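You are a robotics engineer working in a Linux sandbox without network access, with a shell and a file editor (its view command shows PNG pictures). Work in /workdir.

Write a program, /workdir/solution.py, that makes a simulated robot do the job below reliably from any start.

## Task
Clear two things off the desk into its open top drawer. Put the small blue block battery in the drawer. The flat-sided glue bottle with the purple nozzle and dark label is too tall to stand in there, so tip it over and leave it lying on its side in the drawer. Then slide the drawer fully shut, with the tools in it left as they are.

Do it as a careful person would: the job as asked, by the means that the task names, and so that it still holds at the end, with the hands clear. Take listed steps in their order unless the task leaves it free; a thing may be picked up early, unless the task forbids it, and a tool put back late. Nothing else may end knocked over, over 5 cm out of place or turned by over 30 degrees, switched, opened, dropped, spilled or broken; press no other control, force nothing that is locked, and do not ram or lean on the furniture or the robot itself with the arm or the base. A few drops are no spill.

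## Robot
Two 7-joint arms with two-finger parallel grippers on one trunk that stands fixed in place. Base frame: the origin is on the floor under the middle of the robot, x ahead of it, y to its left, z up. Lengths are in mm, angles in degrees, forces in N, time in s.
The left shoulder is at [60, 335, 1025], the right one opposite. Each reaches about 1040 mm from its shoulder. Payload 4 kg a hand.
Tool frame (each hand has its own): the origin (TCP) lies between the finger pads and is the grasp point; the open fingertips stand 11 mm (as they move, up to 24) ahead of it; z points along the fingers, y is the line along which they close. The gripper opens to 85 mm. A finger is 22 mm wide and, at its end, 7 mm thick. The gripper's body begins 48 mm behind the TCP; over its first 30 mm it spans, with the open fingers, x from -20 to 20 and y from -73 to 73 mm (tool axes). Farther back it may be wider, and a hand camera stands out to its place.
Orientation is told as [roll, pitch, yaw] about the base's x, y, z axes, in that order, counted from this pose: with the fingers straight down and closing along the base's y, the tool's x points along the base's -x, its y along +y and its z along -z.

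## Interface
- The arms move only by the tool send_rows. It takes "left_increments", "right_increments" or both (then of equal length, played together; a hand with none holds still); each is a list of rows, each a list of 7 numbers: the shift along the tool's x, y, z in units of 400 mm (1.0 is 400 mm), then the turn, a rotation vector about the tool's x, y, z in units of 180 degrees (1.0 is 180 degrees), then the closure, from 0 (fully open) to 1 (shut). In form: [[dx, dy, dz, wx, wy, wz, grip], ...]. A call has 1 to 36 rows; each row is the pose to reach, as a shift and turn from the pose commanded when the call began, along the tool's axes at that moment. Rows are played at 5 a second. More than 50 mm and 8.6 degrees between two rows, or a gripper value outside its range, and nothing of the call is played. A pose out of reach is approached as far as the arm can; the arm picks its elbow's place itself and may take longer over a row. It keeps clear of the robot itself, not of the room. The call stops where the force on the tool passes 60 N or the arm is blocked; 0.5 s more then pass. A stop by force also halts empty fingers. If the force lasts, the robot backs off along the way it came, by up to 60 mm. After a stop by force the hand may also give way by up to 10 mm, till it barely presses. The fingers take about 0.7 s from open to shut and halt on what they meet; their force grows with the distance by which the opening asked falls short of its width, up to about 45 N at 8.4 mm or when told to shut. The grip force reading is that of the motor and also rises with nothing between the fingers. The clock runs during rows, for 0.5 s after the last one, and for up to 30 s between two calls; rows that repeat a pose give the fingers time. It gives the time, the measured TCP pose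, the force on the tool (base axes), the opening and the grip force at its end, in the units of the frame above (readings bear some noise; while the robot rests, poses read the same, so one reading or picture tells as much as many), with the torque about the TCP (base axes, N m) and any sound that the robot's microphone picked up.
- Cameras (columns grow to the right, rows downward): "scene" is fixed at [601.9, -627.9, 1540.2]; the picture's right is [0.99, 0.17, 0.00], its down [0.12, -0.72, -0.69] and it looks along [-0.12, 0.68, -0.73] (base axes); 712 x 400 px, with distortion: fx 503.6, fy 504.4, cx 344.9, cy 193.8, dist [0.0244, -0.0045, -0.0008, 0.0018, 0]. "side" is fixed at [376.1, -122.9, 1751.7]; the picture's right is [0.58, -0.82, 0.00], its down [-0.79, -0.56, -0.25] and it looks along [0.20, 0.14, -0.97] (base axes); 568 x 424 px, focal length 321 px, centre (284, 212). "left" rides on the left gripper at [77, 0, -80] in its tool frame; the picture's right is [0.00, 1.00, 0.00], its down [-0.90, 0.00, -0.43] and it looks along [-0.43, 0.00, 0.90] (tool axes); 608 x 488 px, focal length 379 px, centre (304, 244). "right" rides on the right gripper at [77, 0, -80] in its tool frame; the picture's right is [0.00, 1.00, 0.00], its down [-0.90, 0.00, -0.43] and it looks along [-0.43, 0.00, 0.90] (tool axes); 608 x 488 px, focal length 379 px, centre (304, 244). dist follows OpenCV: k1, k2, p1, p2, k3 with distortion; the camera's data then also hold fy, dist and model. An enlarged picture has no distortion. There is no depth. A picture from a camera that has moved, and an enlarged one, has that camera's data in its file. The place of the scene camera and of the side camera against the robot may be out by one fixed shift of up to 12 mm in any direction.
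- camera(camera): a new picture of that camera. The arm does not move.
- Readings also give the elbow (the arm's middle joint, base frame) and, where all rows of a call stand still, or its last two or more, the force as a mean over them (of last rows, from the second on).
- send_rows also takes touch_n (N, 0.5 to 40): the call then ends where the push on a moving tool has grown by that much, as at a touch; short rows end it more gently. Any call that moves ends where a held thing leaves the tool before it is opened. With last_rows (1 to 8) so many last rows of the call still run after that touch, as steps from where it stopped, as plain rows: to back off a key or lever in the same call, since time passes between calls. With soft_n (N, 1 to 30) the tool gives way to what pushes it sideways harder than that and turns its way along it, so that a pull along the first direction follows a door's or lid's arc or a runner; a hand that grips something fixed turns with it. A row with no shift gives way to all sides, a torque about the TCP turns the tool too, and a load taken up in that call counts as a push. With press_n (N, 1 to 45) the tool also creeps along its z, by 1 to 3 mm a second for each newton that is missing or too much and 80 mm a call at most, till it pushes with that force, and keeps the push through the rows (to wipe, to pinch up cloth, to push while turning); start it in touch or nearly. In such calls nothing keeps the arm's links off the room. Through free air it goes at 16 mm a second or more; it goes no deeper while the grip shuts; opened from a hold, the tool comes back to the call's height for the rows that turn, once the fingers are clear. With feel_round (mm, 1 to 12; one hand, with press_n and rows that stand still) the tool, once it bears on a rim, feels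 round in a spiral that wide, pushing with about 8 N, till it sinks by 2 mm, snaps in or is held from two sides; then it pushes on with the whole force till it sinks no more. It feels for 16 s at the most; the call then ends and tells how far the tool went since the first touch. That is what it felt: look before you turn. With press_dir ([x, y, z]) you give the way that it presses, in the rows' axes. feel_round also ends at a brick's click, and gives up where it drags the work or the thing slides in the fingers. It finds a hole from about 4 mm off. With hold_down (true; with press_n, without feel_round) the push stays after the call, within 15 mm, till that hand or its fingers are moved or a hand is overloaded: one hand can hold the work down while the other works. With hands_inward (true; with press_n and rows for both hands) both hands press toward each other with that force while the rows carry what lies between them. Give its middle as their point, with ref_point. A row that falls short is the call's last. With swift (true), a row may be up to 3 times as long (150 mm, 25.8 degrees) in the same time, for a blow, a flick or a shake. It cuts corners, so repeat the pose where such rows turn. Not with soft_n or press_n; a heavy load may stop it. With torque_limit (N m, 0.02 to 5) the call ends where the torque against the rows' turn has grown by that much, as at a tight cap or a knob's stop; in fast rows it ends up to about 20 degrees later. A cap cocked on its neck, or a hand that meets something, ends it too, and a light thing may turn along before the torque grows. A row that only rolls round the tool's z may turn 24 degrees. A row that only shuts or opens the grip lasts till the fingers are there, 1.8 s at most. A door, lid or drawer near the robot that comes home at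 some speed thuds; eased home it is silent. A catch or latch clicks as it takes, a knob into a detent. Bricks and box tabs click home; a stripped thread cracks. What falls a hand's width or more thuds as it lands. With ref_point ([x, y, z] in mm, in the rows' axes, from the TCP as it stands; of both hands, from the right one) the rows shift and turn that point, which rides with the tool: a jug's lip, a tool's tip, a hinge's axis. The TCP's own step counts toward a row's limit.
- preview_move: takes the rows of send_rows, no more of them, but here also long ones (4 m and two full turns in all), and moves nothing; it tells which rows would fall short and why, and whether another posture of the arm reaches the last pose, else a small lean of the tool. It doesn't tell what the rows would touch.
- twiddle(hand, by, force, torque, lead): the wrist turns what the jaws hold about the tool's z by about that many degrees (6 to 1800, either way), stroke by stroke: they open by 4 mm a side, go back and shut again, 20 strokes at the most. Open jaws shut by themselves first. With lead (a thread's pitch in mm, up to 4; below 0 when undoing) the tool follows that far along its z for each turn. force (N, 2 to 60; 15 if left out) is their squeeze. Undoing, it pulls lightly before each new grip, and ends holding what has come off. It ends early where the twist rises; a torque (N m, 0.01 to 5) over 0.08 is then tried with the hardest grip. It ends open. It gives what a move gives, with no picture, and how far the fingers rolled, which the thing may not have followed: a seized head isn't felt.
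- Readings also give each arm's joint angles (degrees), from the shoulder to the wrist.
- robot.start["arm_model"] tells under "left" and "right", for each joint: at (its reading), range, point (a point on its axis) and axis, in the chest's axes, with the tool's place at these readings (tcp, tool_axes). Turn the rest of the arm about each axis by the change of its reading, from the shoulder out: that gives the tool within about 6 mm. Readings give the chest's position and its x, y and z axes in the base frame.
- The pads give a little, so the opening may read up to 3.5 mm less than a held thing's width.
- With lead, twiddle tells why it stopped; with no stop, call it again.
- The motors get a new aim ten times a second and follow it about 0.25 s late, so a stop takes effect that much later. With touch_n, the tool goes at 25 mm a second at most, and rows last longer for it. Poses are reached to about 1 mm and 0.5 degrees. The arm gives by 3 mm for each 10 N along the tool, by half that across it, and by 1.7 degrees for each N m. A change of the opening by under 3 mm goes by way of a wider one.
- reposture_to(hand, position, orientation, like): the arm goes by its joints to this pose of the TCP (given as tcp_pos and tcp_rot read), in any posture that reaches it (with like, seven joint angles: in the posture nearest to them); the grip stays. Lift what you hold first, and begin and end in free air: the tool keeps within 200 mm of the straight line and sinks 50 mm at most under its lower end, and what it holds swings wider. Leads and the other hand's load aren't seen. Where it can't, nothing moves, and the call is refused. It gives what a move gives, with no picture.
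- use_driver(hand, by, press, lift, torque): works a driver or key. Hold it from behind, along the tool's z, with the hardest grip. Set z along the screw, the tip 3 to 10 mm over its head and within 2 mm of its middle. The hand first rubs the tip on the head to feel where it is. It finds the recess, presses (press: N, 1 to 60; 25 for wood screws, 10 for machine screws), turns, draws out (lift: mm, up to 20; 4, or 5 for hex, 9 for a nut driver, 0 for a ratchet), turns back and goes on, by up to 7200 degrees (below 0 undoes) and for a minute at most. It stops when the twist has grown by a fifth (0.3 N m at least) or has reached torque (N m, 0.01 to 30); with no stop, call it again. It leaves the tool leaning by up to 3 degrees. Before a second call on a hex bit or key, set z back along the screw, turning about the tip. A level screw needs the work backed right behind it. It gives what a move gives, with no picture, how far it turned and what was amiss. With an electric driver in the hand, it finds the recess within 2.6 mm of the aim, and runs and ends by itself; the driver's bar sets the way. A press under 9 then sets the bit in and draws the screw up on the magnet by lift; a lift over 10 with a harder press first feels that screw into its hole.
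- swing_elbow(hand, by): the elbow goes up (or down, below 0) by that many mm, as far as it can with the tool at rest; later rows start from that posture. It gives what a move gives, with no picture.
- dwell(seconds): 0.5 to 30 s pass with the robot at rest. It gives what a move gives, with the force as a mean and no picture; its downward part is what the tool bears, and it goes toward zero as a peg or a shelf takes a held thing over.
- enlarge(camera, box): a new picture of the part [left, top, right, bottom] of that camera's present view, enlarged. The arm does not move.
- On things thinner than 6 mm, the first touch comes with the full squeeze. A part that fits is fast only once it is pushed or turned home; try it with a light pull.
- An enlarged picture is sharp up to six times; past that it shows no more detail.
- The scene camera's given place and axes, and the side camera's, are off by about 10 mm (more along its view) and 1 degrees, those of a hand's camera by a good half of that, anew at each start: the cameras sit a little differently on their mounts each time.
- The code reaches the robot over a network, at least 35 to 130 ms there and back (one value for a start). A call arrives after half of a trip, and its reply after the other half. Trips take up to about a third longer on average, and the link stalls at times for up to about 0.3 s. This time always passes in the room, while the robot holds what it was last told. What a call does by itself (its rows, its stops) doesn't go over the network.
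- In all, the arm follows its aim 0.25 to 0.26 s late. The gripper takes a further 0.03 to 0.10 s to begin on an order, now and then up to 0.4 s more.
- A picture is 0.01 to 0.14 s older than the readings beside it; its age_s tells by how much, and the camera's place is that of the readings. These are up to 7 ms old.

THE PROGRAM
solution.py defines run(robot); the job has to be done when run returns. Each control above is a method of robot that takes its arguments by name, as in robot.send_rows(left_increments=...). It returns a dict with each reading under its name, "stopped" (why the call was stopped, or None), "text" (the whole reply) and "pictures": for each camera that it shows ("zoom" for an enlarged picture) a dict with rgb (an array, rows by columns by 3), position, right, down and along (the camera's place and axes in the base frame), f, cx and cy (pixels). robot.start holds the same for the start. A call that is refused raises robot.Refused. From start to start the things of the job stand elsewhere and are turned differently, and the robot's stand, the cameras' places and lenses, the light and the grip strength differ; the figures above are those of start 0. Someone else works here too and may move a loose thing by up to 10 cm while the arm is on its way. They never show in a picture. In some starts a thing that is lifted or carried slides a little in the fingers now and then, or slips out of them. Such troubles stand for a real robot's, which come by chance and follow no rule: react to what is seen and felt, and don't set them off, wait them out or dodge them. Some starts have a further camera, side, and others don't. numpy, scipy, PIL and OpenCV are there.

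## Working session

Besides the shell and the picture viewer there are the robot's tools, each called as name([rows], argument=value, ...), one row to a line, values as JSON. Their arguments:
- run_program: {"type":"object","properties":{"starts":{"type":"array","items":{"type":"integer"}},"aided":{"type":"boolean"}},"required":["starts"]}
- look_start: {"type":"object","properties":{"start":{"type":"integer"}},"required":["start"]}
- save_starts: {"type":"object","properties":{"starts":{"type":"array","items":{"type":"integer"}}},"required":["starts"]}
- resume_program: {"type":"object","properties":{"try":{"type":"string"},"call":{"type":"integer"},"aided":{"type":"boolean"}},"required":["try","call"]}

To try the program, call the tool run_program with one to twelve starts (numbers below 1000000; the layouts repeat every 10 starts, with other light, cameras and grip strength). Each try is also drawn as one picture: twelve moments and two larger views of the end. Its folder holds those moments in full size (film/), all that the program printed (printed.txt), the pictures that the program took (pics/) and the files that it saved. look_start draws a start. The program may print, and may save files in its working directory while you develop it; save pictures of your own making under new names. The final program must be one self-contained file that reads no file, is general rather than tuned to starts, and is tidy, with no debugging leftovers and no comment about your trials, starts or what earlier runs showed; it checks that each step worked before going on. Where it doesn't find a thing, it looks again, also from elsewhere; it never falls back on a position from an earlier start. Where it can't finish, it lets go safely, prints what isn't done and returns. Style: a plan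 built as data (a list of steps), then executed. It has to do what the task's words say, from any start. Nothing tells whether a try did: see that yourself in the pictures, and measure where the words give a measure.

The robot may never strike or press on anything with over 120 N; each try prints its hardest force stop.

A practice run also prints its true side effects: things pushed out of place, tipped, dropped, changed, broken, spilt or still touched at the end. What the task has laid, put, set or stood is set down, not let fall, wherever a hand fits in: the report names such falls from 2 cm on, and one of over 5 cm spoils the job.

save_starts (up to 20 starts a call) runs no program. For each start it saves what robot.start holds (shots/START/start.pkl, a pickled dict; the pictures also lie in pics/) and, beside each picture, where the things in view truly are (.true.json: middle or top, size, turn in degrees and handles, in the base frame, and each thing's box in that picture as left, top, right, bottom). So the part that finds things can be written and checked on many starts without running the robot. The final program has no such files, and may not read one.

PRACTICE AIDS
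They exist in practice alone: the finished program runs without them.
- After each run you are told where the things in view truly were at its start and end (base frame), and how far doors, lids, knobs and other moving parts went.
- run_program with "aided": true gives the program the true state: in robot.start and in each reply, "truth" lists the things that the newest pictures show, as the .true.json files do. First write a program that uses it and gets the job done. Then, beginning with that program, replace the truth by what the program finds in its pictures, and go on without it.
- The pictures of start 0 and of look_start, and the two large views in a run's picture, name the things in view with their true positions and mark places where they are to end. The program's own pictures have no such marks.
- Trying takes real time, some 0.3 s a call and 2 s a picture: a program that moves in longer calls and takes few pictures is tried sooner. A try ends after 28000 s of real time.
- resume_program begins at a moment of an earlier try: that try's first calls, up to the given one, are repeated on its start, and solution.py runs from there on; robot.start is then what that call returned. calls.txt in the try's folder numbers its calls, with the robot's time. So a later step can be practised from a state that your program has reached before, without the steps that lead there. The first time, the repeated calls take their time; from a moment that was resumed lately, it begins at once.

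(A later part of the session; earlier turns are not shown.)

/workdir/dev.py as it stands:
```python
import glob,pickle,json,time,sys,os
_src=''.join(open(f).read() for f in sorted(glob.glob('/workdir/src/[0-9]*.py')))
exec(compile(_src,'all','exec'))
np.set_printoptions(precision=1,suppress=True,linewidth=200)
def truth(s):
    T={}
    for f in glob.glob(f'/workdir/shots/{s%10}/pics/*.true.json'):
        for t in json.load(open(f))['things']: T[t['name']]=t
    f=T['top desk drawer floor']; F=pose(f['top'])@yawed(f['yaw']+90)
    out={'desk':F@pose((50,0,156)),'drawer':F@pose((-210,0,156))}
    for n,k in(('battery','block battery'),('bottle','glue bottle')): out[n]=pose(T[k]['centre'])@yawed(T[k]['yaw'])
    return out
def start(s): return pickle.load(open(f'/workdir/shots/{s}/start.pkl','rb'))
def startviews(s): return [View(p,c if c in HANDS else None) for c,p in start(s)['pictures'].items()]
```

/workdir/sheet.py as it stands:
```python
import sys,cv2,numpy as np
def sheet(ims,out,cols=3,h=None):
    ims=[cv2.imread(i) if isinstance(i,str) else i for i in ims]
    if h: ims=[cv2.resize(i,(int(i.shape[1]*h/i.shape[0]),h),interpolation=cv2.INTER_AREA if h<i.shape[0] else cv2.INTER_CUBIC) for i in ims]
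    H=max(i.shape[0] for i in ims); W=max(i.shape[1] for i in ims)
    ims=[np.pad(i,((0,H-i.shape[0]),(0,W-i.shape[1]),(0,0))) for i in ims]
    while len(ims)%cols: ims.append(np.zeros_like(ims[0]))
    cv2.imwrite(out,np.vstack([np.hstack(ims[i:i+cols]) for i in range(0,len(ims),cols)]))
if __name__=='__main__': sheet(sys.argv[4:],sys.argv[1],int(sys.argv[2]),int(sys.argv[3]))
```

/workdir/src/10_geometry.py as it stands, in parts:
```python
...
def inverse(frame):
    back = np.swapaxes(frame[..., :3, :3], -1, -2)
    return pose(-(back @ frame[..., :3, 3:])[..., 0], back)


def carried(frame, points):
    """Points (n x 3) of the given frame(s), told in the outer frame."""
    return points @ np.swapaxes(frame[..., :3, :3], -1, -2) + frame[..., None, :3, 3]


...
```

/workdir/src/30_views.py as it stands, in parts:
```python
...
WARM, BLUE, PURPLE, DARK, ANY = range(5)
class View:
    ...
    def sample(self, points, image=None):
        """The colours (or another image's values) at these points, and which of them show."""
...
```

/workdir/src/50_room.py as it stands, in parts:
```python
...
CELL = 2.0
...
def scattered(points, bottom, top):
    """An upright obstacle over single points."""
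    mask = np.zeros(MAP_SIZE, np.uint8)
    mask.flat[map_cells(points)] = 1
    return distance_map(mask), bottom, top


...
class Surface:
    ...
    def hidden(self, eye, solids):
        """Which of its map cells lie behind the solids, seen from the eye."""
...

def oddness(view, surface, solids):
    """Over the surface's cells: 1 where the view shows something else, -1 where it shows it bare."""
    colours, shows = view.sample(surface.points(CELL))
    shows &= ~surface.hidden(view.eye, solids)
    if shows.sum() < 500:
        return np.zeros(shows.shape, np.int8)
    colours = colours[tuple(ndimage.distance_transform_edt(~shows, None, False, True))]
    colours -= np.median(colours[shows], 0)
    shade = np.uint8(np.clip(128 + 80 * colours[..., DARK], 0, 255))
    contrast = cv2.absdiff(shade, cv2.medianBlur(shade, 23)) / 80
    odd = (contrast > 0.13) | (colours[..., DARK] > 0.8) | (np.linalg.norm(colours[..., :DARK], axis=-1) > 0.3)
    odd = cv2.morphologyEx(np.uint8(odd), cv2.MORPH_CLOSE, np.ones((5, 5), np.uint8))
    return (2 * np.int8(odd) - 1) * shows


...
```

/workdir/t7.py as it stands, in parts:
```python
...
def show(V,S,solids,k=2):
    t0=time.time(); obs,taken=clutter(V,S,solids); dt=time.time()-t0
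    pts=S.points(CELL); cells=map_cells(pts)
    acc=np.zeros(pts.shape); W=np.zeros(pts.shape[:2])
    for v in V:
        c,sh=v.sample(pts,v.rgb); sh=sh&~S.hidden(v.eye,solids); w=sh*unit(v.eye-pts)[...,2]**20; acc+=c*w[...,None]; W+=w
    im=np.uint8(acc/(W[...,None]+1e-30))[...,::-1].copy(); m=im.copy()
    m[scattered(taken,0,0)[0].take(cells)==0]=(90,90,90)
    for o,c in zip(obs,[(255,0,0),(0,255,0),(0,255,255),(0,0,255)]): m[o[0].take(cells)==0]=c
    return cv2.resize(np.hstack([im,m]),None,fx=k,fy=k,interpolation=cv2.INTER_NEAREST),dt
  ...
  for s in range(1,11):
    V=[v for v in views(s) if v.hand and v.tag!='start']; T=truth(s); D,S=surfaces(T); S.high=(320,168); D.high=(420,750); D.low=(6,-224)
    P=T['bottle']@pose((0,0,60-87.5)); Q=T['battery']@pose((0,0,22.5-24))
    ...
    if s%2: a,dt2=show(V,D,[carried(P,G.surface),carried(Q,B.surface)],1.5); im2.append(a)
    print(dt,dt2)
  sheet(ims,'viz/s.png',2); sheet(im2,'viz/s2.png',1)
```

View /workdir/viz/s.png

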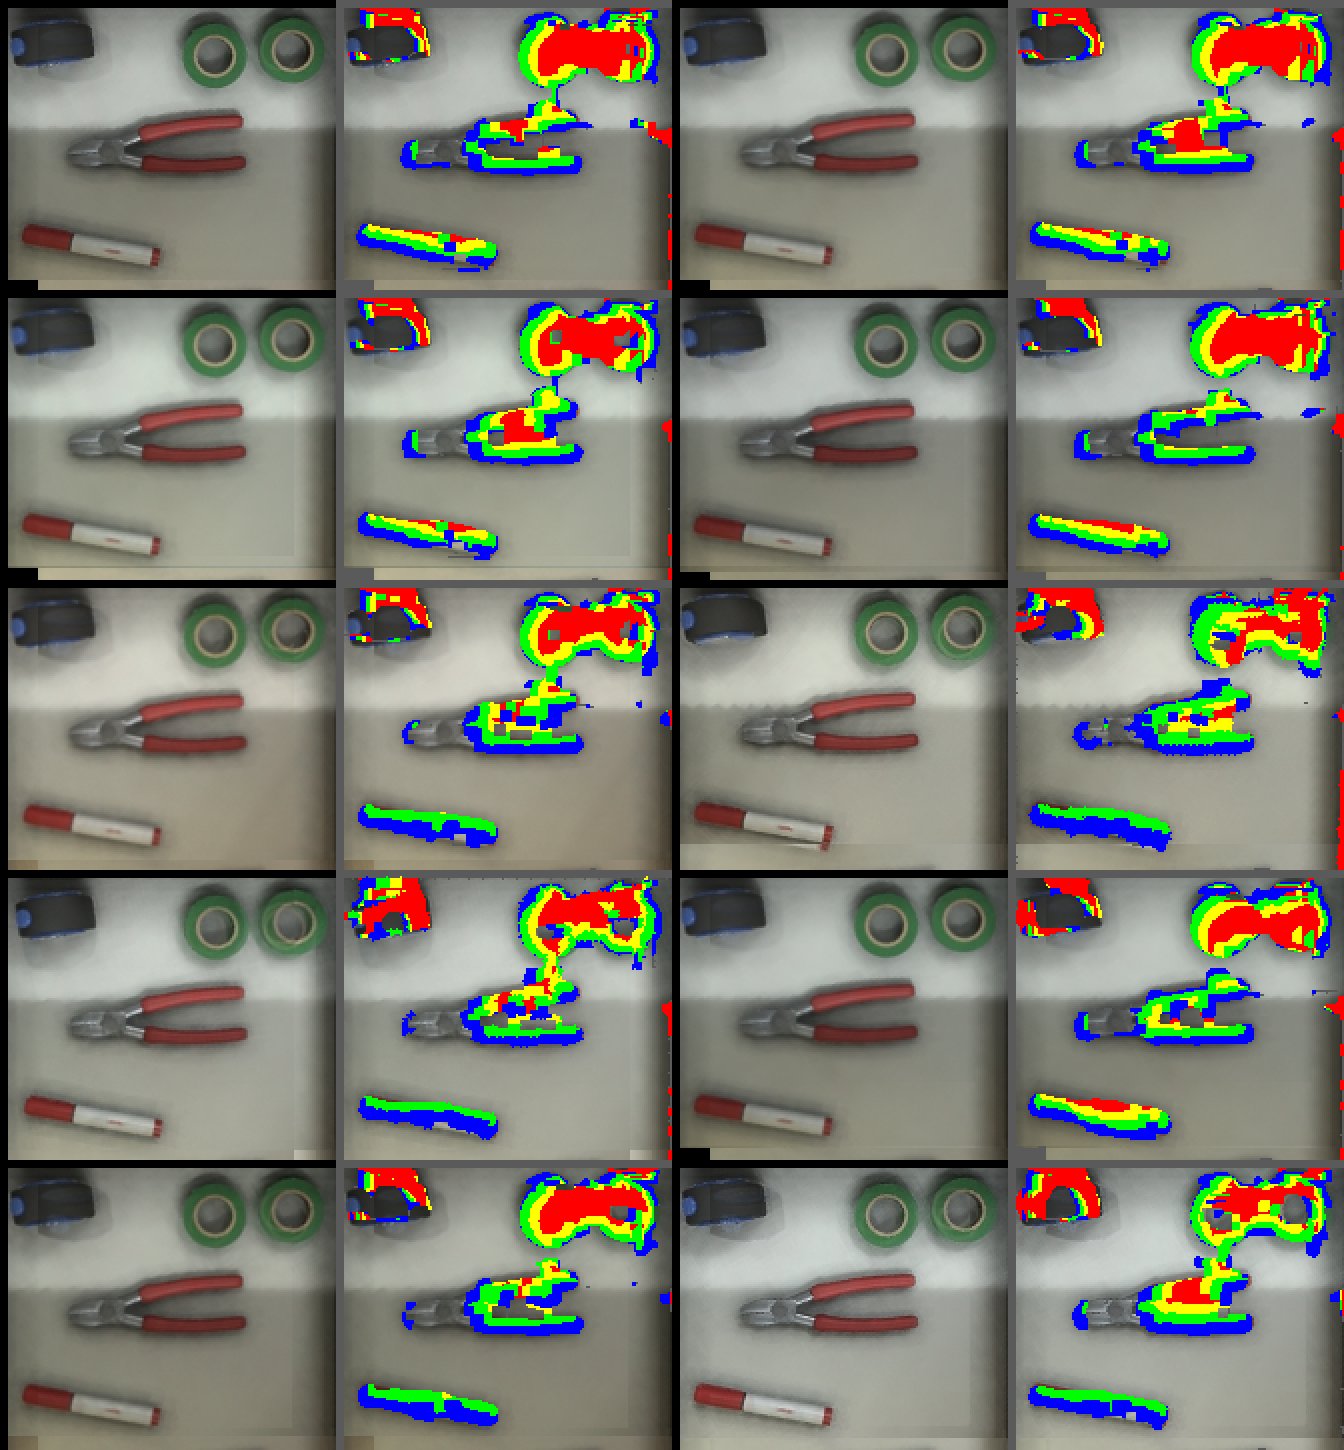

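View /workdir/viz/s2.png

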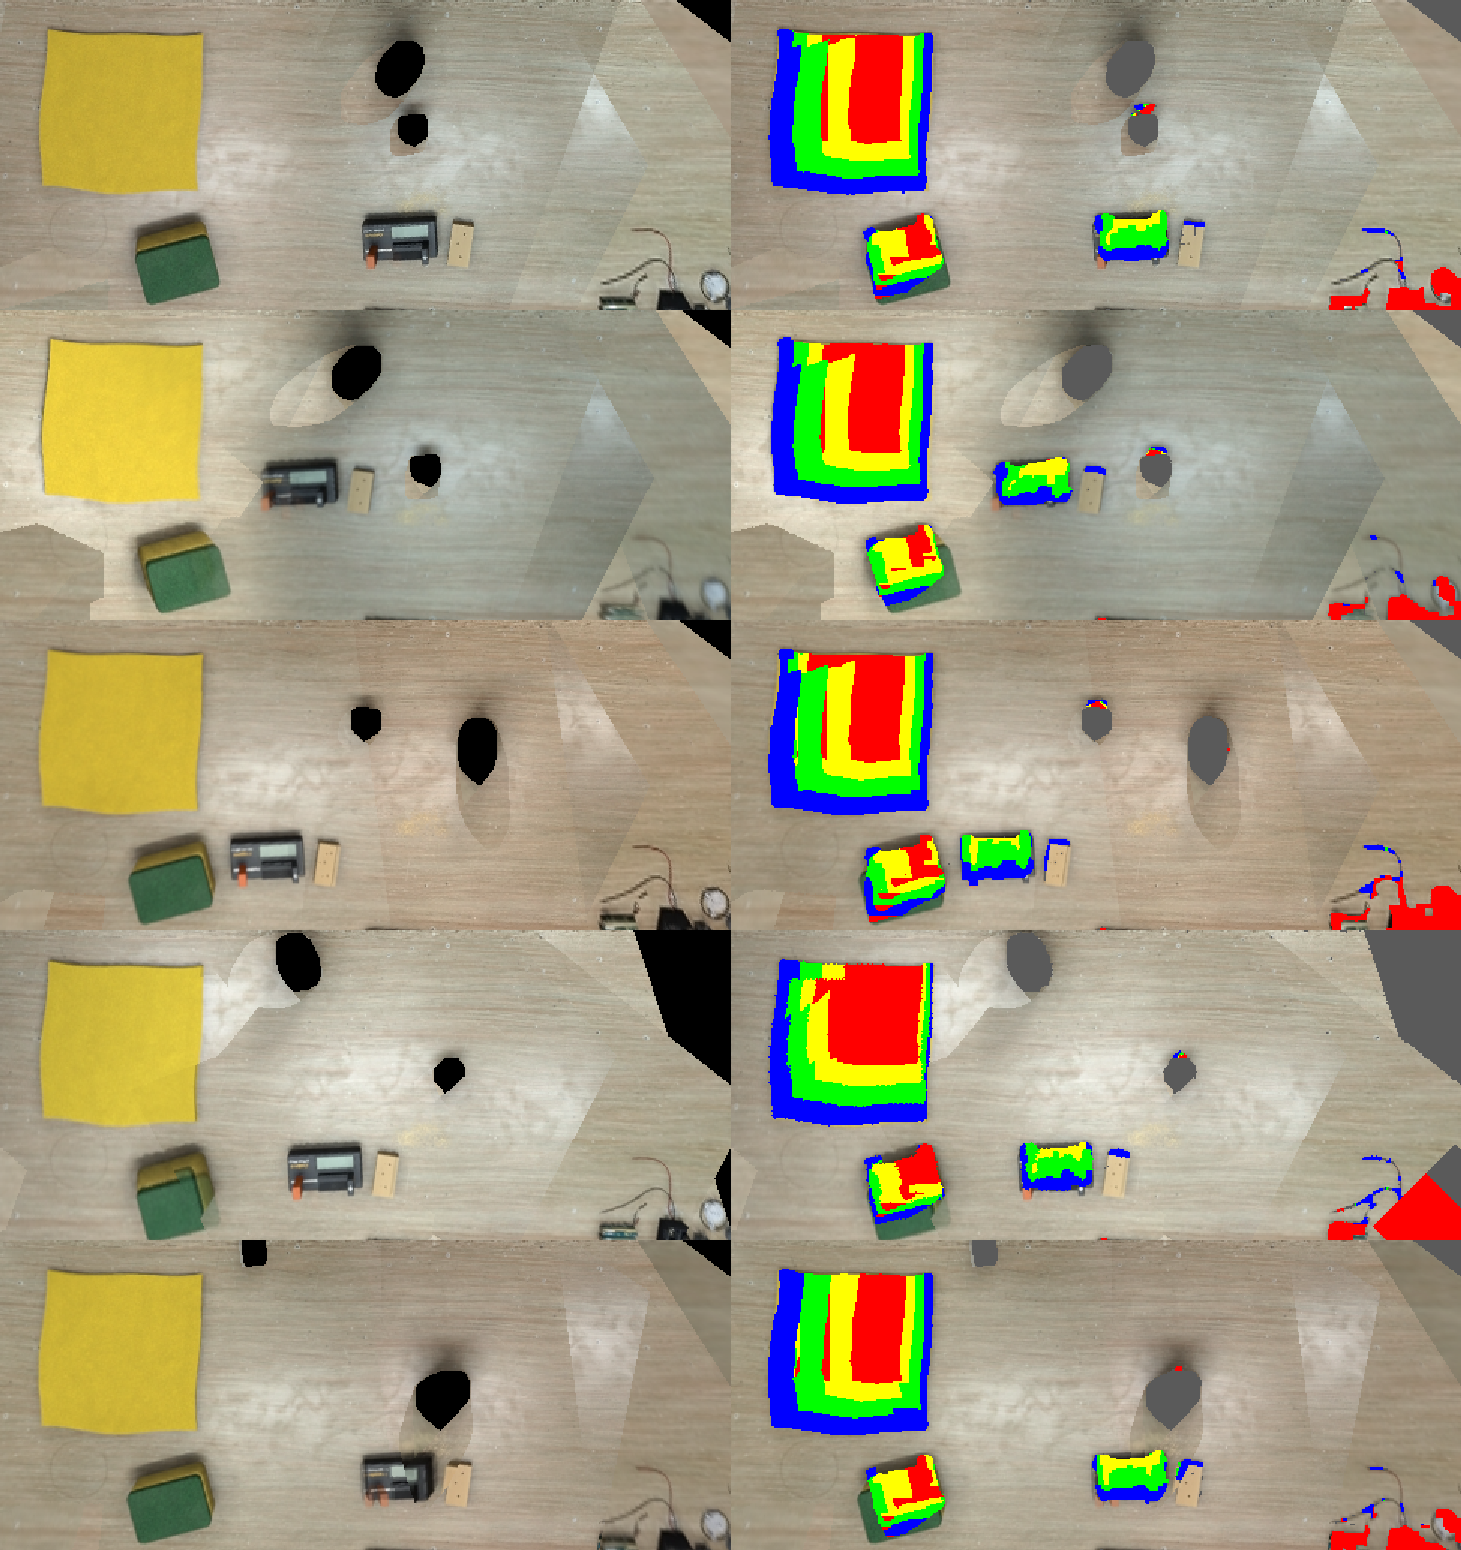

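```bash
cd /workdir && python - <<'E'
p='/workdir/src/50_room.py'; s=open(p).read()
s=s[:s.index('def oddness')]+'''def flattened(view, surface, solids):
    """The view over the surface's cells: its fine detail, where it shows, and where it isn't plain."""
    colours, shows = view.sample(surface.points(CELL))
    shows &= ~surface.hidden(view.eye, solids)
    if shows.sum() < 500:
        return 0 * colours, shows & False, shows & False
    colours = colours[tuple(ndimage.distance_transform_edt(~shows, None, False, True))]
    colours -= np.median(colours[shows], 0)
    shade = np.uint8(np.clip(128 + 80 * colours[..., DARK], 0, 255))
    odd = (colours[..., DARK] > 0.7) | (np.linalg.norm(colours[..., :DARK], axis=-1) > 0.33)
    for window, contrast in ((21, 0.15), (45, 0.2)):
        odd |= cv2.absdiff(shade, cv2.medianBlur(shade, window)) > 80 * contrast
    odd = cv2.morphologyEx(np.uint8(odd), cv2.MORPH_CLOSE, np.ones((5, 5), np.uint8)) > 0
    return (colours - cv2.GaussianBlur(colours, (0, 0), 1.5)) * shows[..., None], shows, odd & shows


def clutter(views, surface, solids):
    """What lies on the surface: as obstacles, and as the points that aren't known to be bare.

    A patch is what looks odd in every view; its height is that at which the views agree on it.
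    """
    points = surface.points(CELL)
    details, shows, odd = (np.array(part) for part in zip(*(flattened(v, surface, solids) for v in views)))
    bare = (shows & ~odd).any(0)
    patches, count = ndimage.label(ndimage.binary_opening(odd.any(0) & ~bare, np.ones((2, 2))))
    around = ndimage.maximum_filter(patches, 3)
    cells, levels, agreement = np.argwhere(around), np.arange(0, 81, 4), []
    for level in levels:
        seen = []
        for view, detail in zip(views, details):
            eye = carried(inverse(surface.frame), view.eye[None])[0]
            foot = (eye[:2] - surface.low) / CELL
            behind = np.rint(foot + (cells - foot) * eye[2] / (eye[2] - level)).astype(int)
            seen.append(detail[tuple(np.clip(behind, 0, np.subtract(bare.shape, 1)).T)])
        products = (np.sum(seen, 0) ** 2 - np.sum(np.square(seen), 0)).sum(1)
        agreement.append(np.bincount(around[tuple(cells.T)], products, count + 1))
    agreement = np.array(agreement)
    heights = np.max(levels[:, None] * (agreement > 0.6 * agreement.max(0)), 0)
    heights[agreement.max(0) < 0.3] = 0
    tops = np.array([0, 20, 35, 75])[np.digitize(heights, (6, 18, 34))][patches] * (patches > 0)
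    obstacles = [scattered(points[tops == top], surface.level, surface.level + top) for top in np.unique(tops)[1:]]
    if DEBUG: print([(int(n),int(h),round(float(a),1)) for n,h,a in zip(np.bincount(patches.ravel()),heights,agreement.max(0)) if n>15][1:])
    return obstacles, points[(patches > 0) | ~shows.any(0)]
'''
open(p,'w').write(s)
s=open('t7.py').read()
s=s.replace("for o,c in zip(obs,[(255,0,0),(0,255,0),(0,255,255),(0,0,255)]): m[o[0].take(cells)==0]=c","for o in obs: m[o[0].take(cells)==0]={20:(255,0,0),35:(0,255,0),75:(0,0,255)}[round(o[2]-o[1])]").replace("S.high=(320,168)","S.low=(38,-160); S.high=(320,160)").replace("    print(dt,dt2)\n","")
open('t7.py','w').write(s)
s=open('dev.py').read().replace("exec(compile","DEBUG=True\nexec(compile"); open('dev.py','w').write(s)
E
python t7.py
```

```text
[(843, 80, 55.5), (4952, 20, 647.6), (37, 0, 0.1), (79, 80, 2.5), (843, 20, 181.3)]
[(10930, 4, 1489.1), (39, 0, 0.2), (96, 0, 0.4), (1492, 20, 233.8), (2161, 28, 150.2), (39, 4, 24.7), (41, 60, 0.8), (709, 80, 4.7), (231, 12, 7.5)]
[(843, 80, 49.2), (4770, 20, 547.8), (18, 0, 0.0), (55, 80, 2.0), (812, 20, 145.8)]
[(885, 68, 40.0), (4533, 20, 507.6), (51, 0, 0.1), (48, 80, 1.9), (803, 20, 142.2)]
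[(10882, 4, 1030.1), (19, 0, 0.2), (57, 4, 0.6), (1471, 20, 243.2), (43, 4, 26.3), (2035, 28, 127.3), (610, 16, 5.3), (200, 48, 1.7)]
[(799, 68, 36.1), (5006, 20, 593.5), (69, 80, 2.3), (876, 20, 149.7)]
[(916, 64, 20.4), (4375, 16, 430.3), (89, 0, 0.3), (57, 80, 1.9), (809, 16, 124.2)]
[(10985, 4, 1226.9), (60, 0, 1.7), (16, 0, 0.0), (3977, 28, 359.0), (53, 8, 43.6), (46, 0, 0.0), (1028, 8, 1.8), (102, 32, 0.5), (253, 44, 1.9)]
[(1015, 64, 9.6), (4578, 8, 448.3), (74, 0, 0.1), (22, 80, 0.6), (854, 16, 89.1)]
[(1027, 60, 23.0), (4184, 16, 414.4), (45, 0, 0.1), (28, 80, 0.9), (718, 16, 124.1)]
[(11029, 4, 885.9), (26, 0, 0.4), (1434, 20, 347.9), (1976, 28, 209.7), (50, 4, 30.2), (20, 0, 0.2), (930, 4, 10.5), (36, 64, 2.5), (275, 76, 10.8)]
[(813, 80, 40.0), (4615, 12, 518.6), (42, 0, 0.1), (70, 80, 2.1), (957, 20, 67.3)]
[(983, 60, 23.4), (4385, 12, 435.4), (89, 0, 0.1), (41, 80, 1.1), (848, 16, 120.3)]
[(11085, 4, 1300.7), (82, 0, 0.5), (1514, 20, 139.8), (1944, 28, 188.9), (90, 4, 7.1), (16, 0, 0.3), (137, 24, 2.9), (395, 16, 4.8), (278, 68, 1.4), (17, 4, 0.9)]
[(1001, 64, 23.3), (4276, 12, 494.7), (19, 0, 0.2), (26, 0, 0.1), (48, 80, 1.1), (720, 20, 141.1)]
```

View /workdir/viz/s.png

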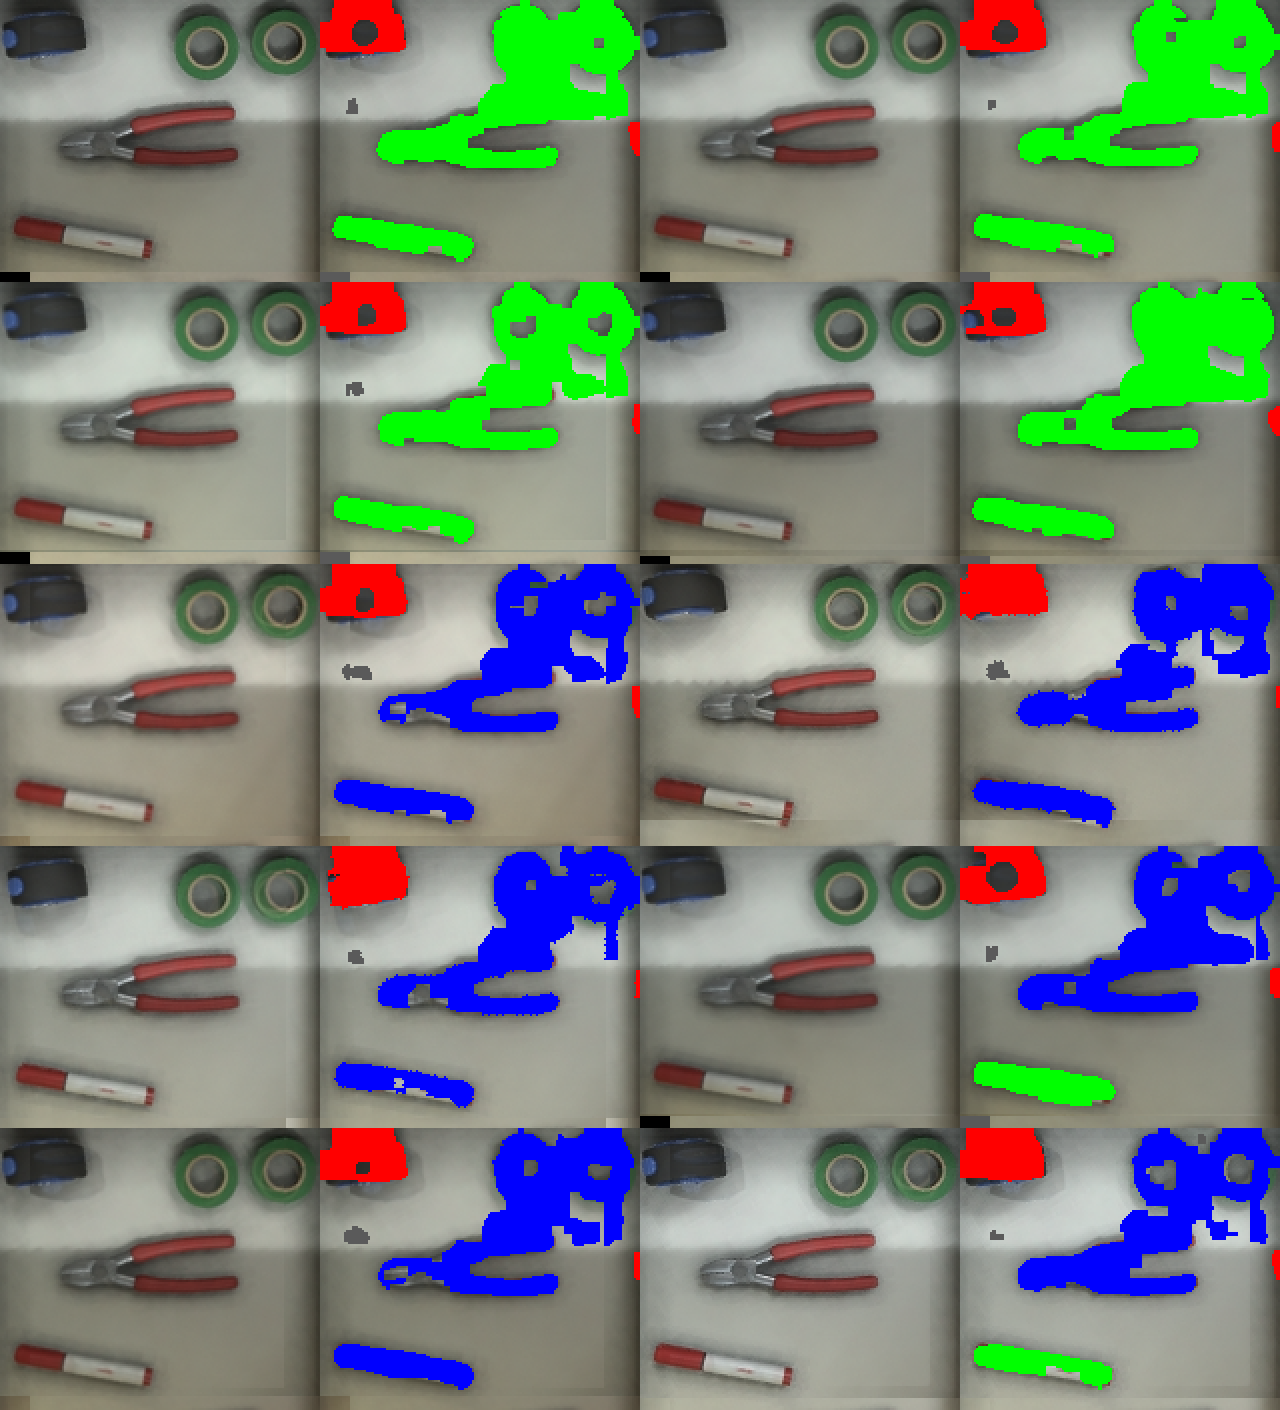

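```bash
cd /workdir && python - <<'E'
p='/workdir/src/50_room.py'; s=open(p).read()
old=s[s.index("    for window, contrast in ((21"):s.index("    odd = cv2.morphologyEx(np.uint8(odd), cv2.MORPH_CLOSE")]
s=s.replace(old,'''    odd |= cv2.subtract(shade, np.minimum(cv2.medianBlur(shade, 21), cv2.medianBlur(shade, 45) + 3)) > 12
    odd |= cv2.morphologyEx(shade, cv2.MORPH_BLACKHAT, np.ones((11, 11), np.uint8)) > 25
''')
old=s[s.index("    heights[agreement.max(0) < 0.3] = 0"):s.index("    obstacles = [scattered(points[tops")]
s=s.replace(old,'''    distinct = (agreement.max(0) > 4)[patches] & (patches > 0)
    tops = np.array([0, 24, 40, 75])[np.digitize(heights, (6, 22, 38))][patches] * distinct
''').replace("points[(patches > 0) | ~shows.any(0)]","points[distinct | ~shows.any(0)]").replace("if DEBUG: print","if 0: print")
open(p,'w').write(s)
s=open('t7.py').read().replace("{20:(255,0,0),35:","{24:(255,0,0),40:");open('t7.py','w').write(s)
E
python t7.py; python -c "
import cv2
from sheet import sheet
sheet(['viz/s.png','viz/s2.png'],'viz/s3.png',2,1000)"
```

```text
(no output)
```

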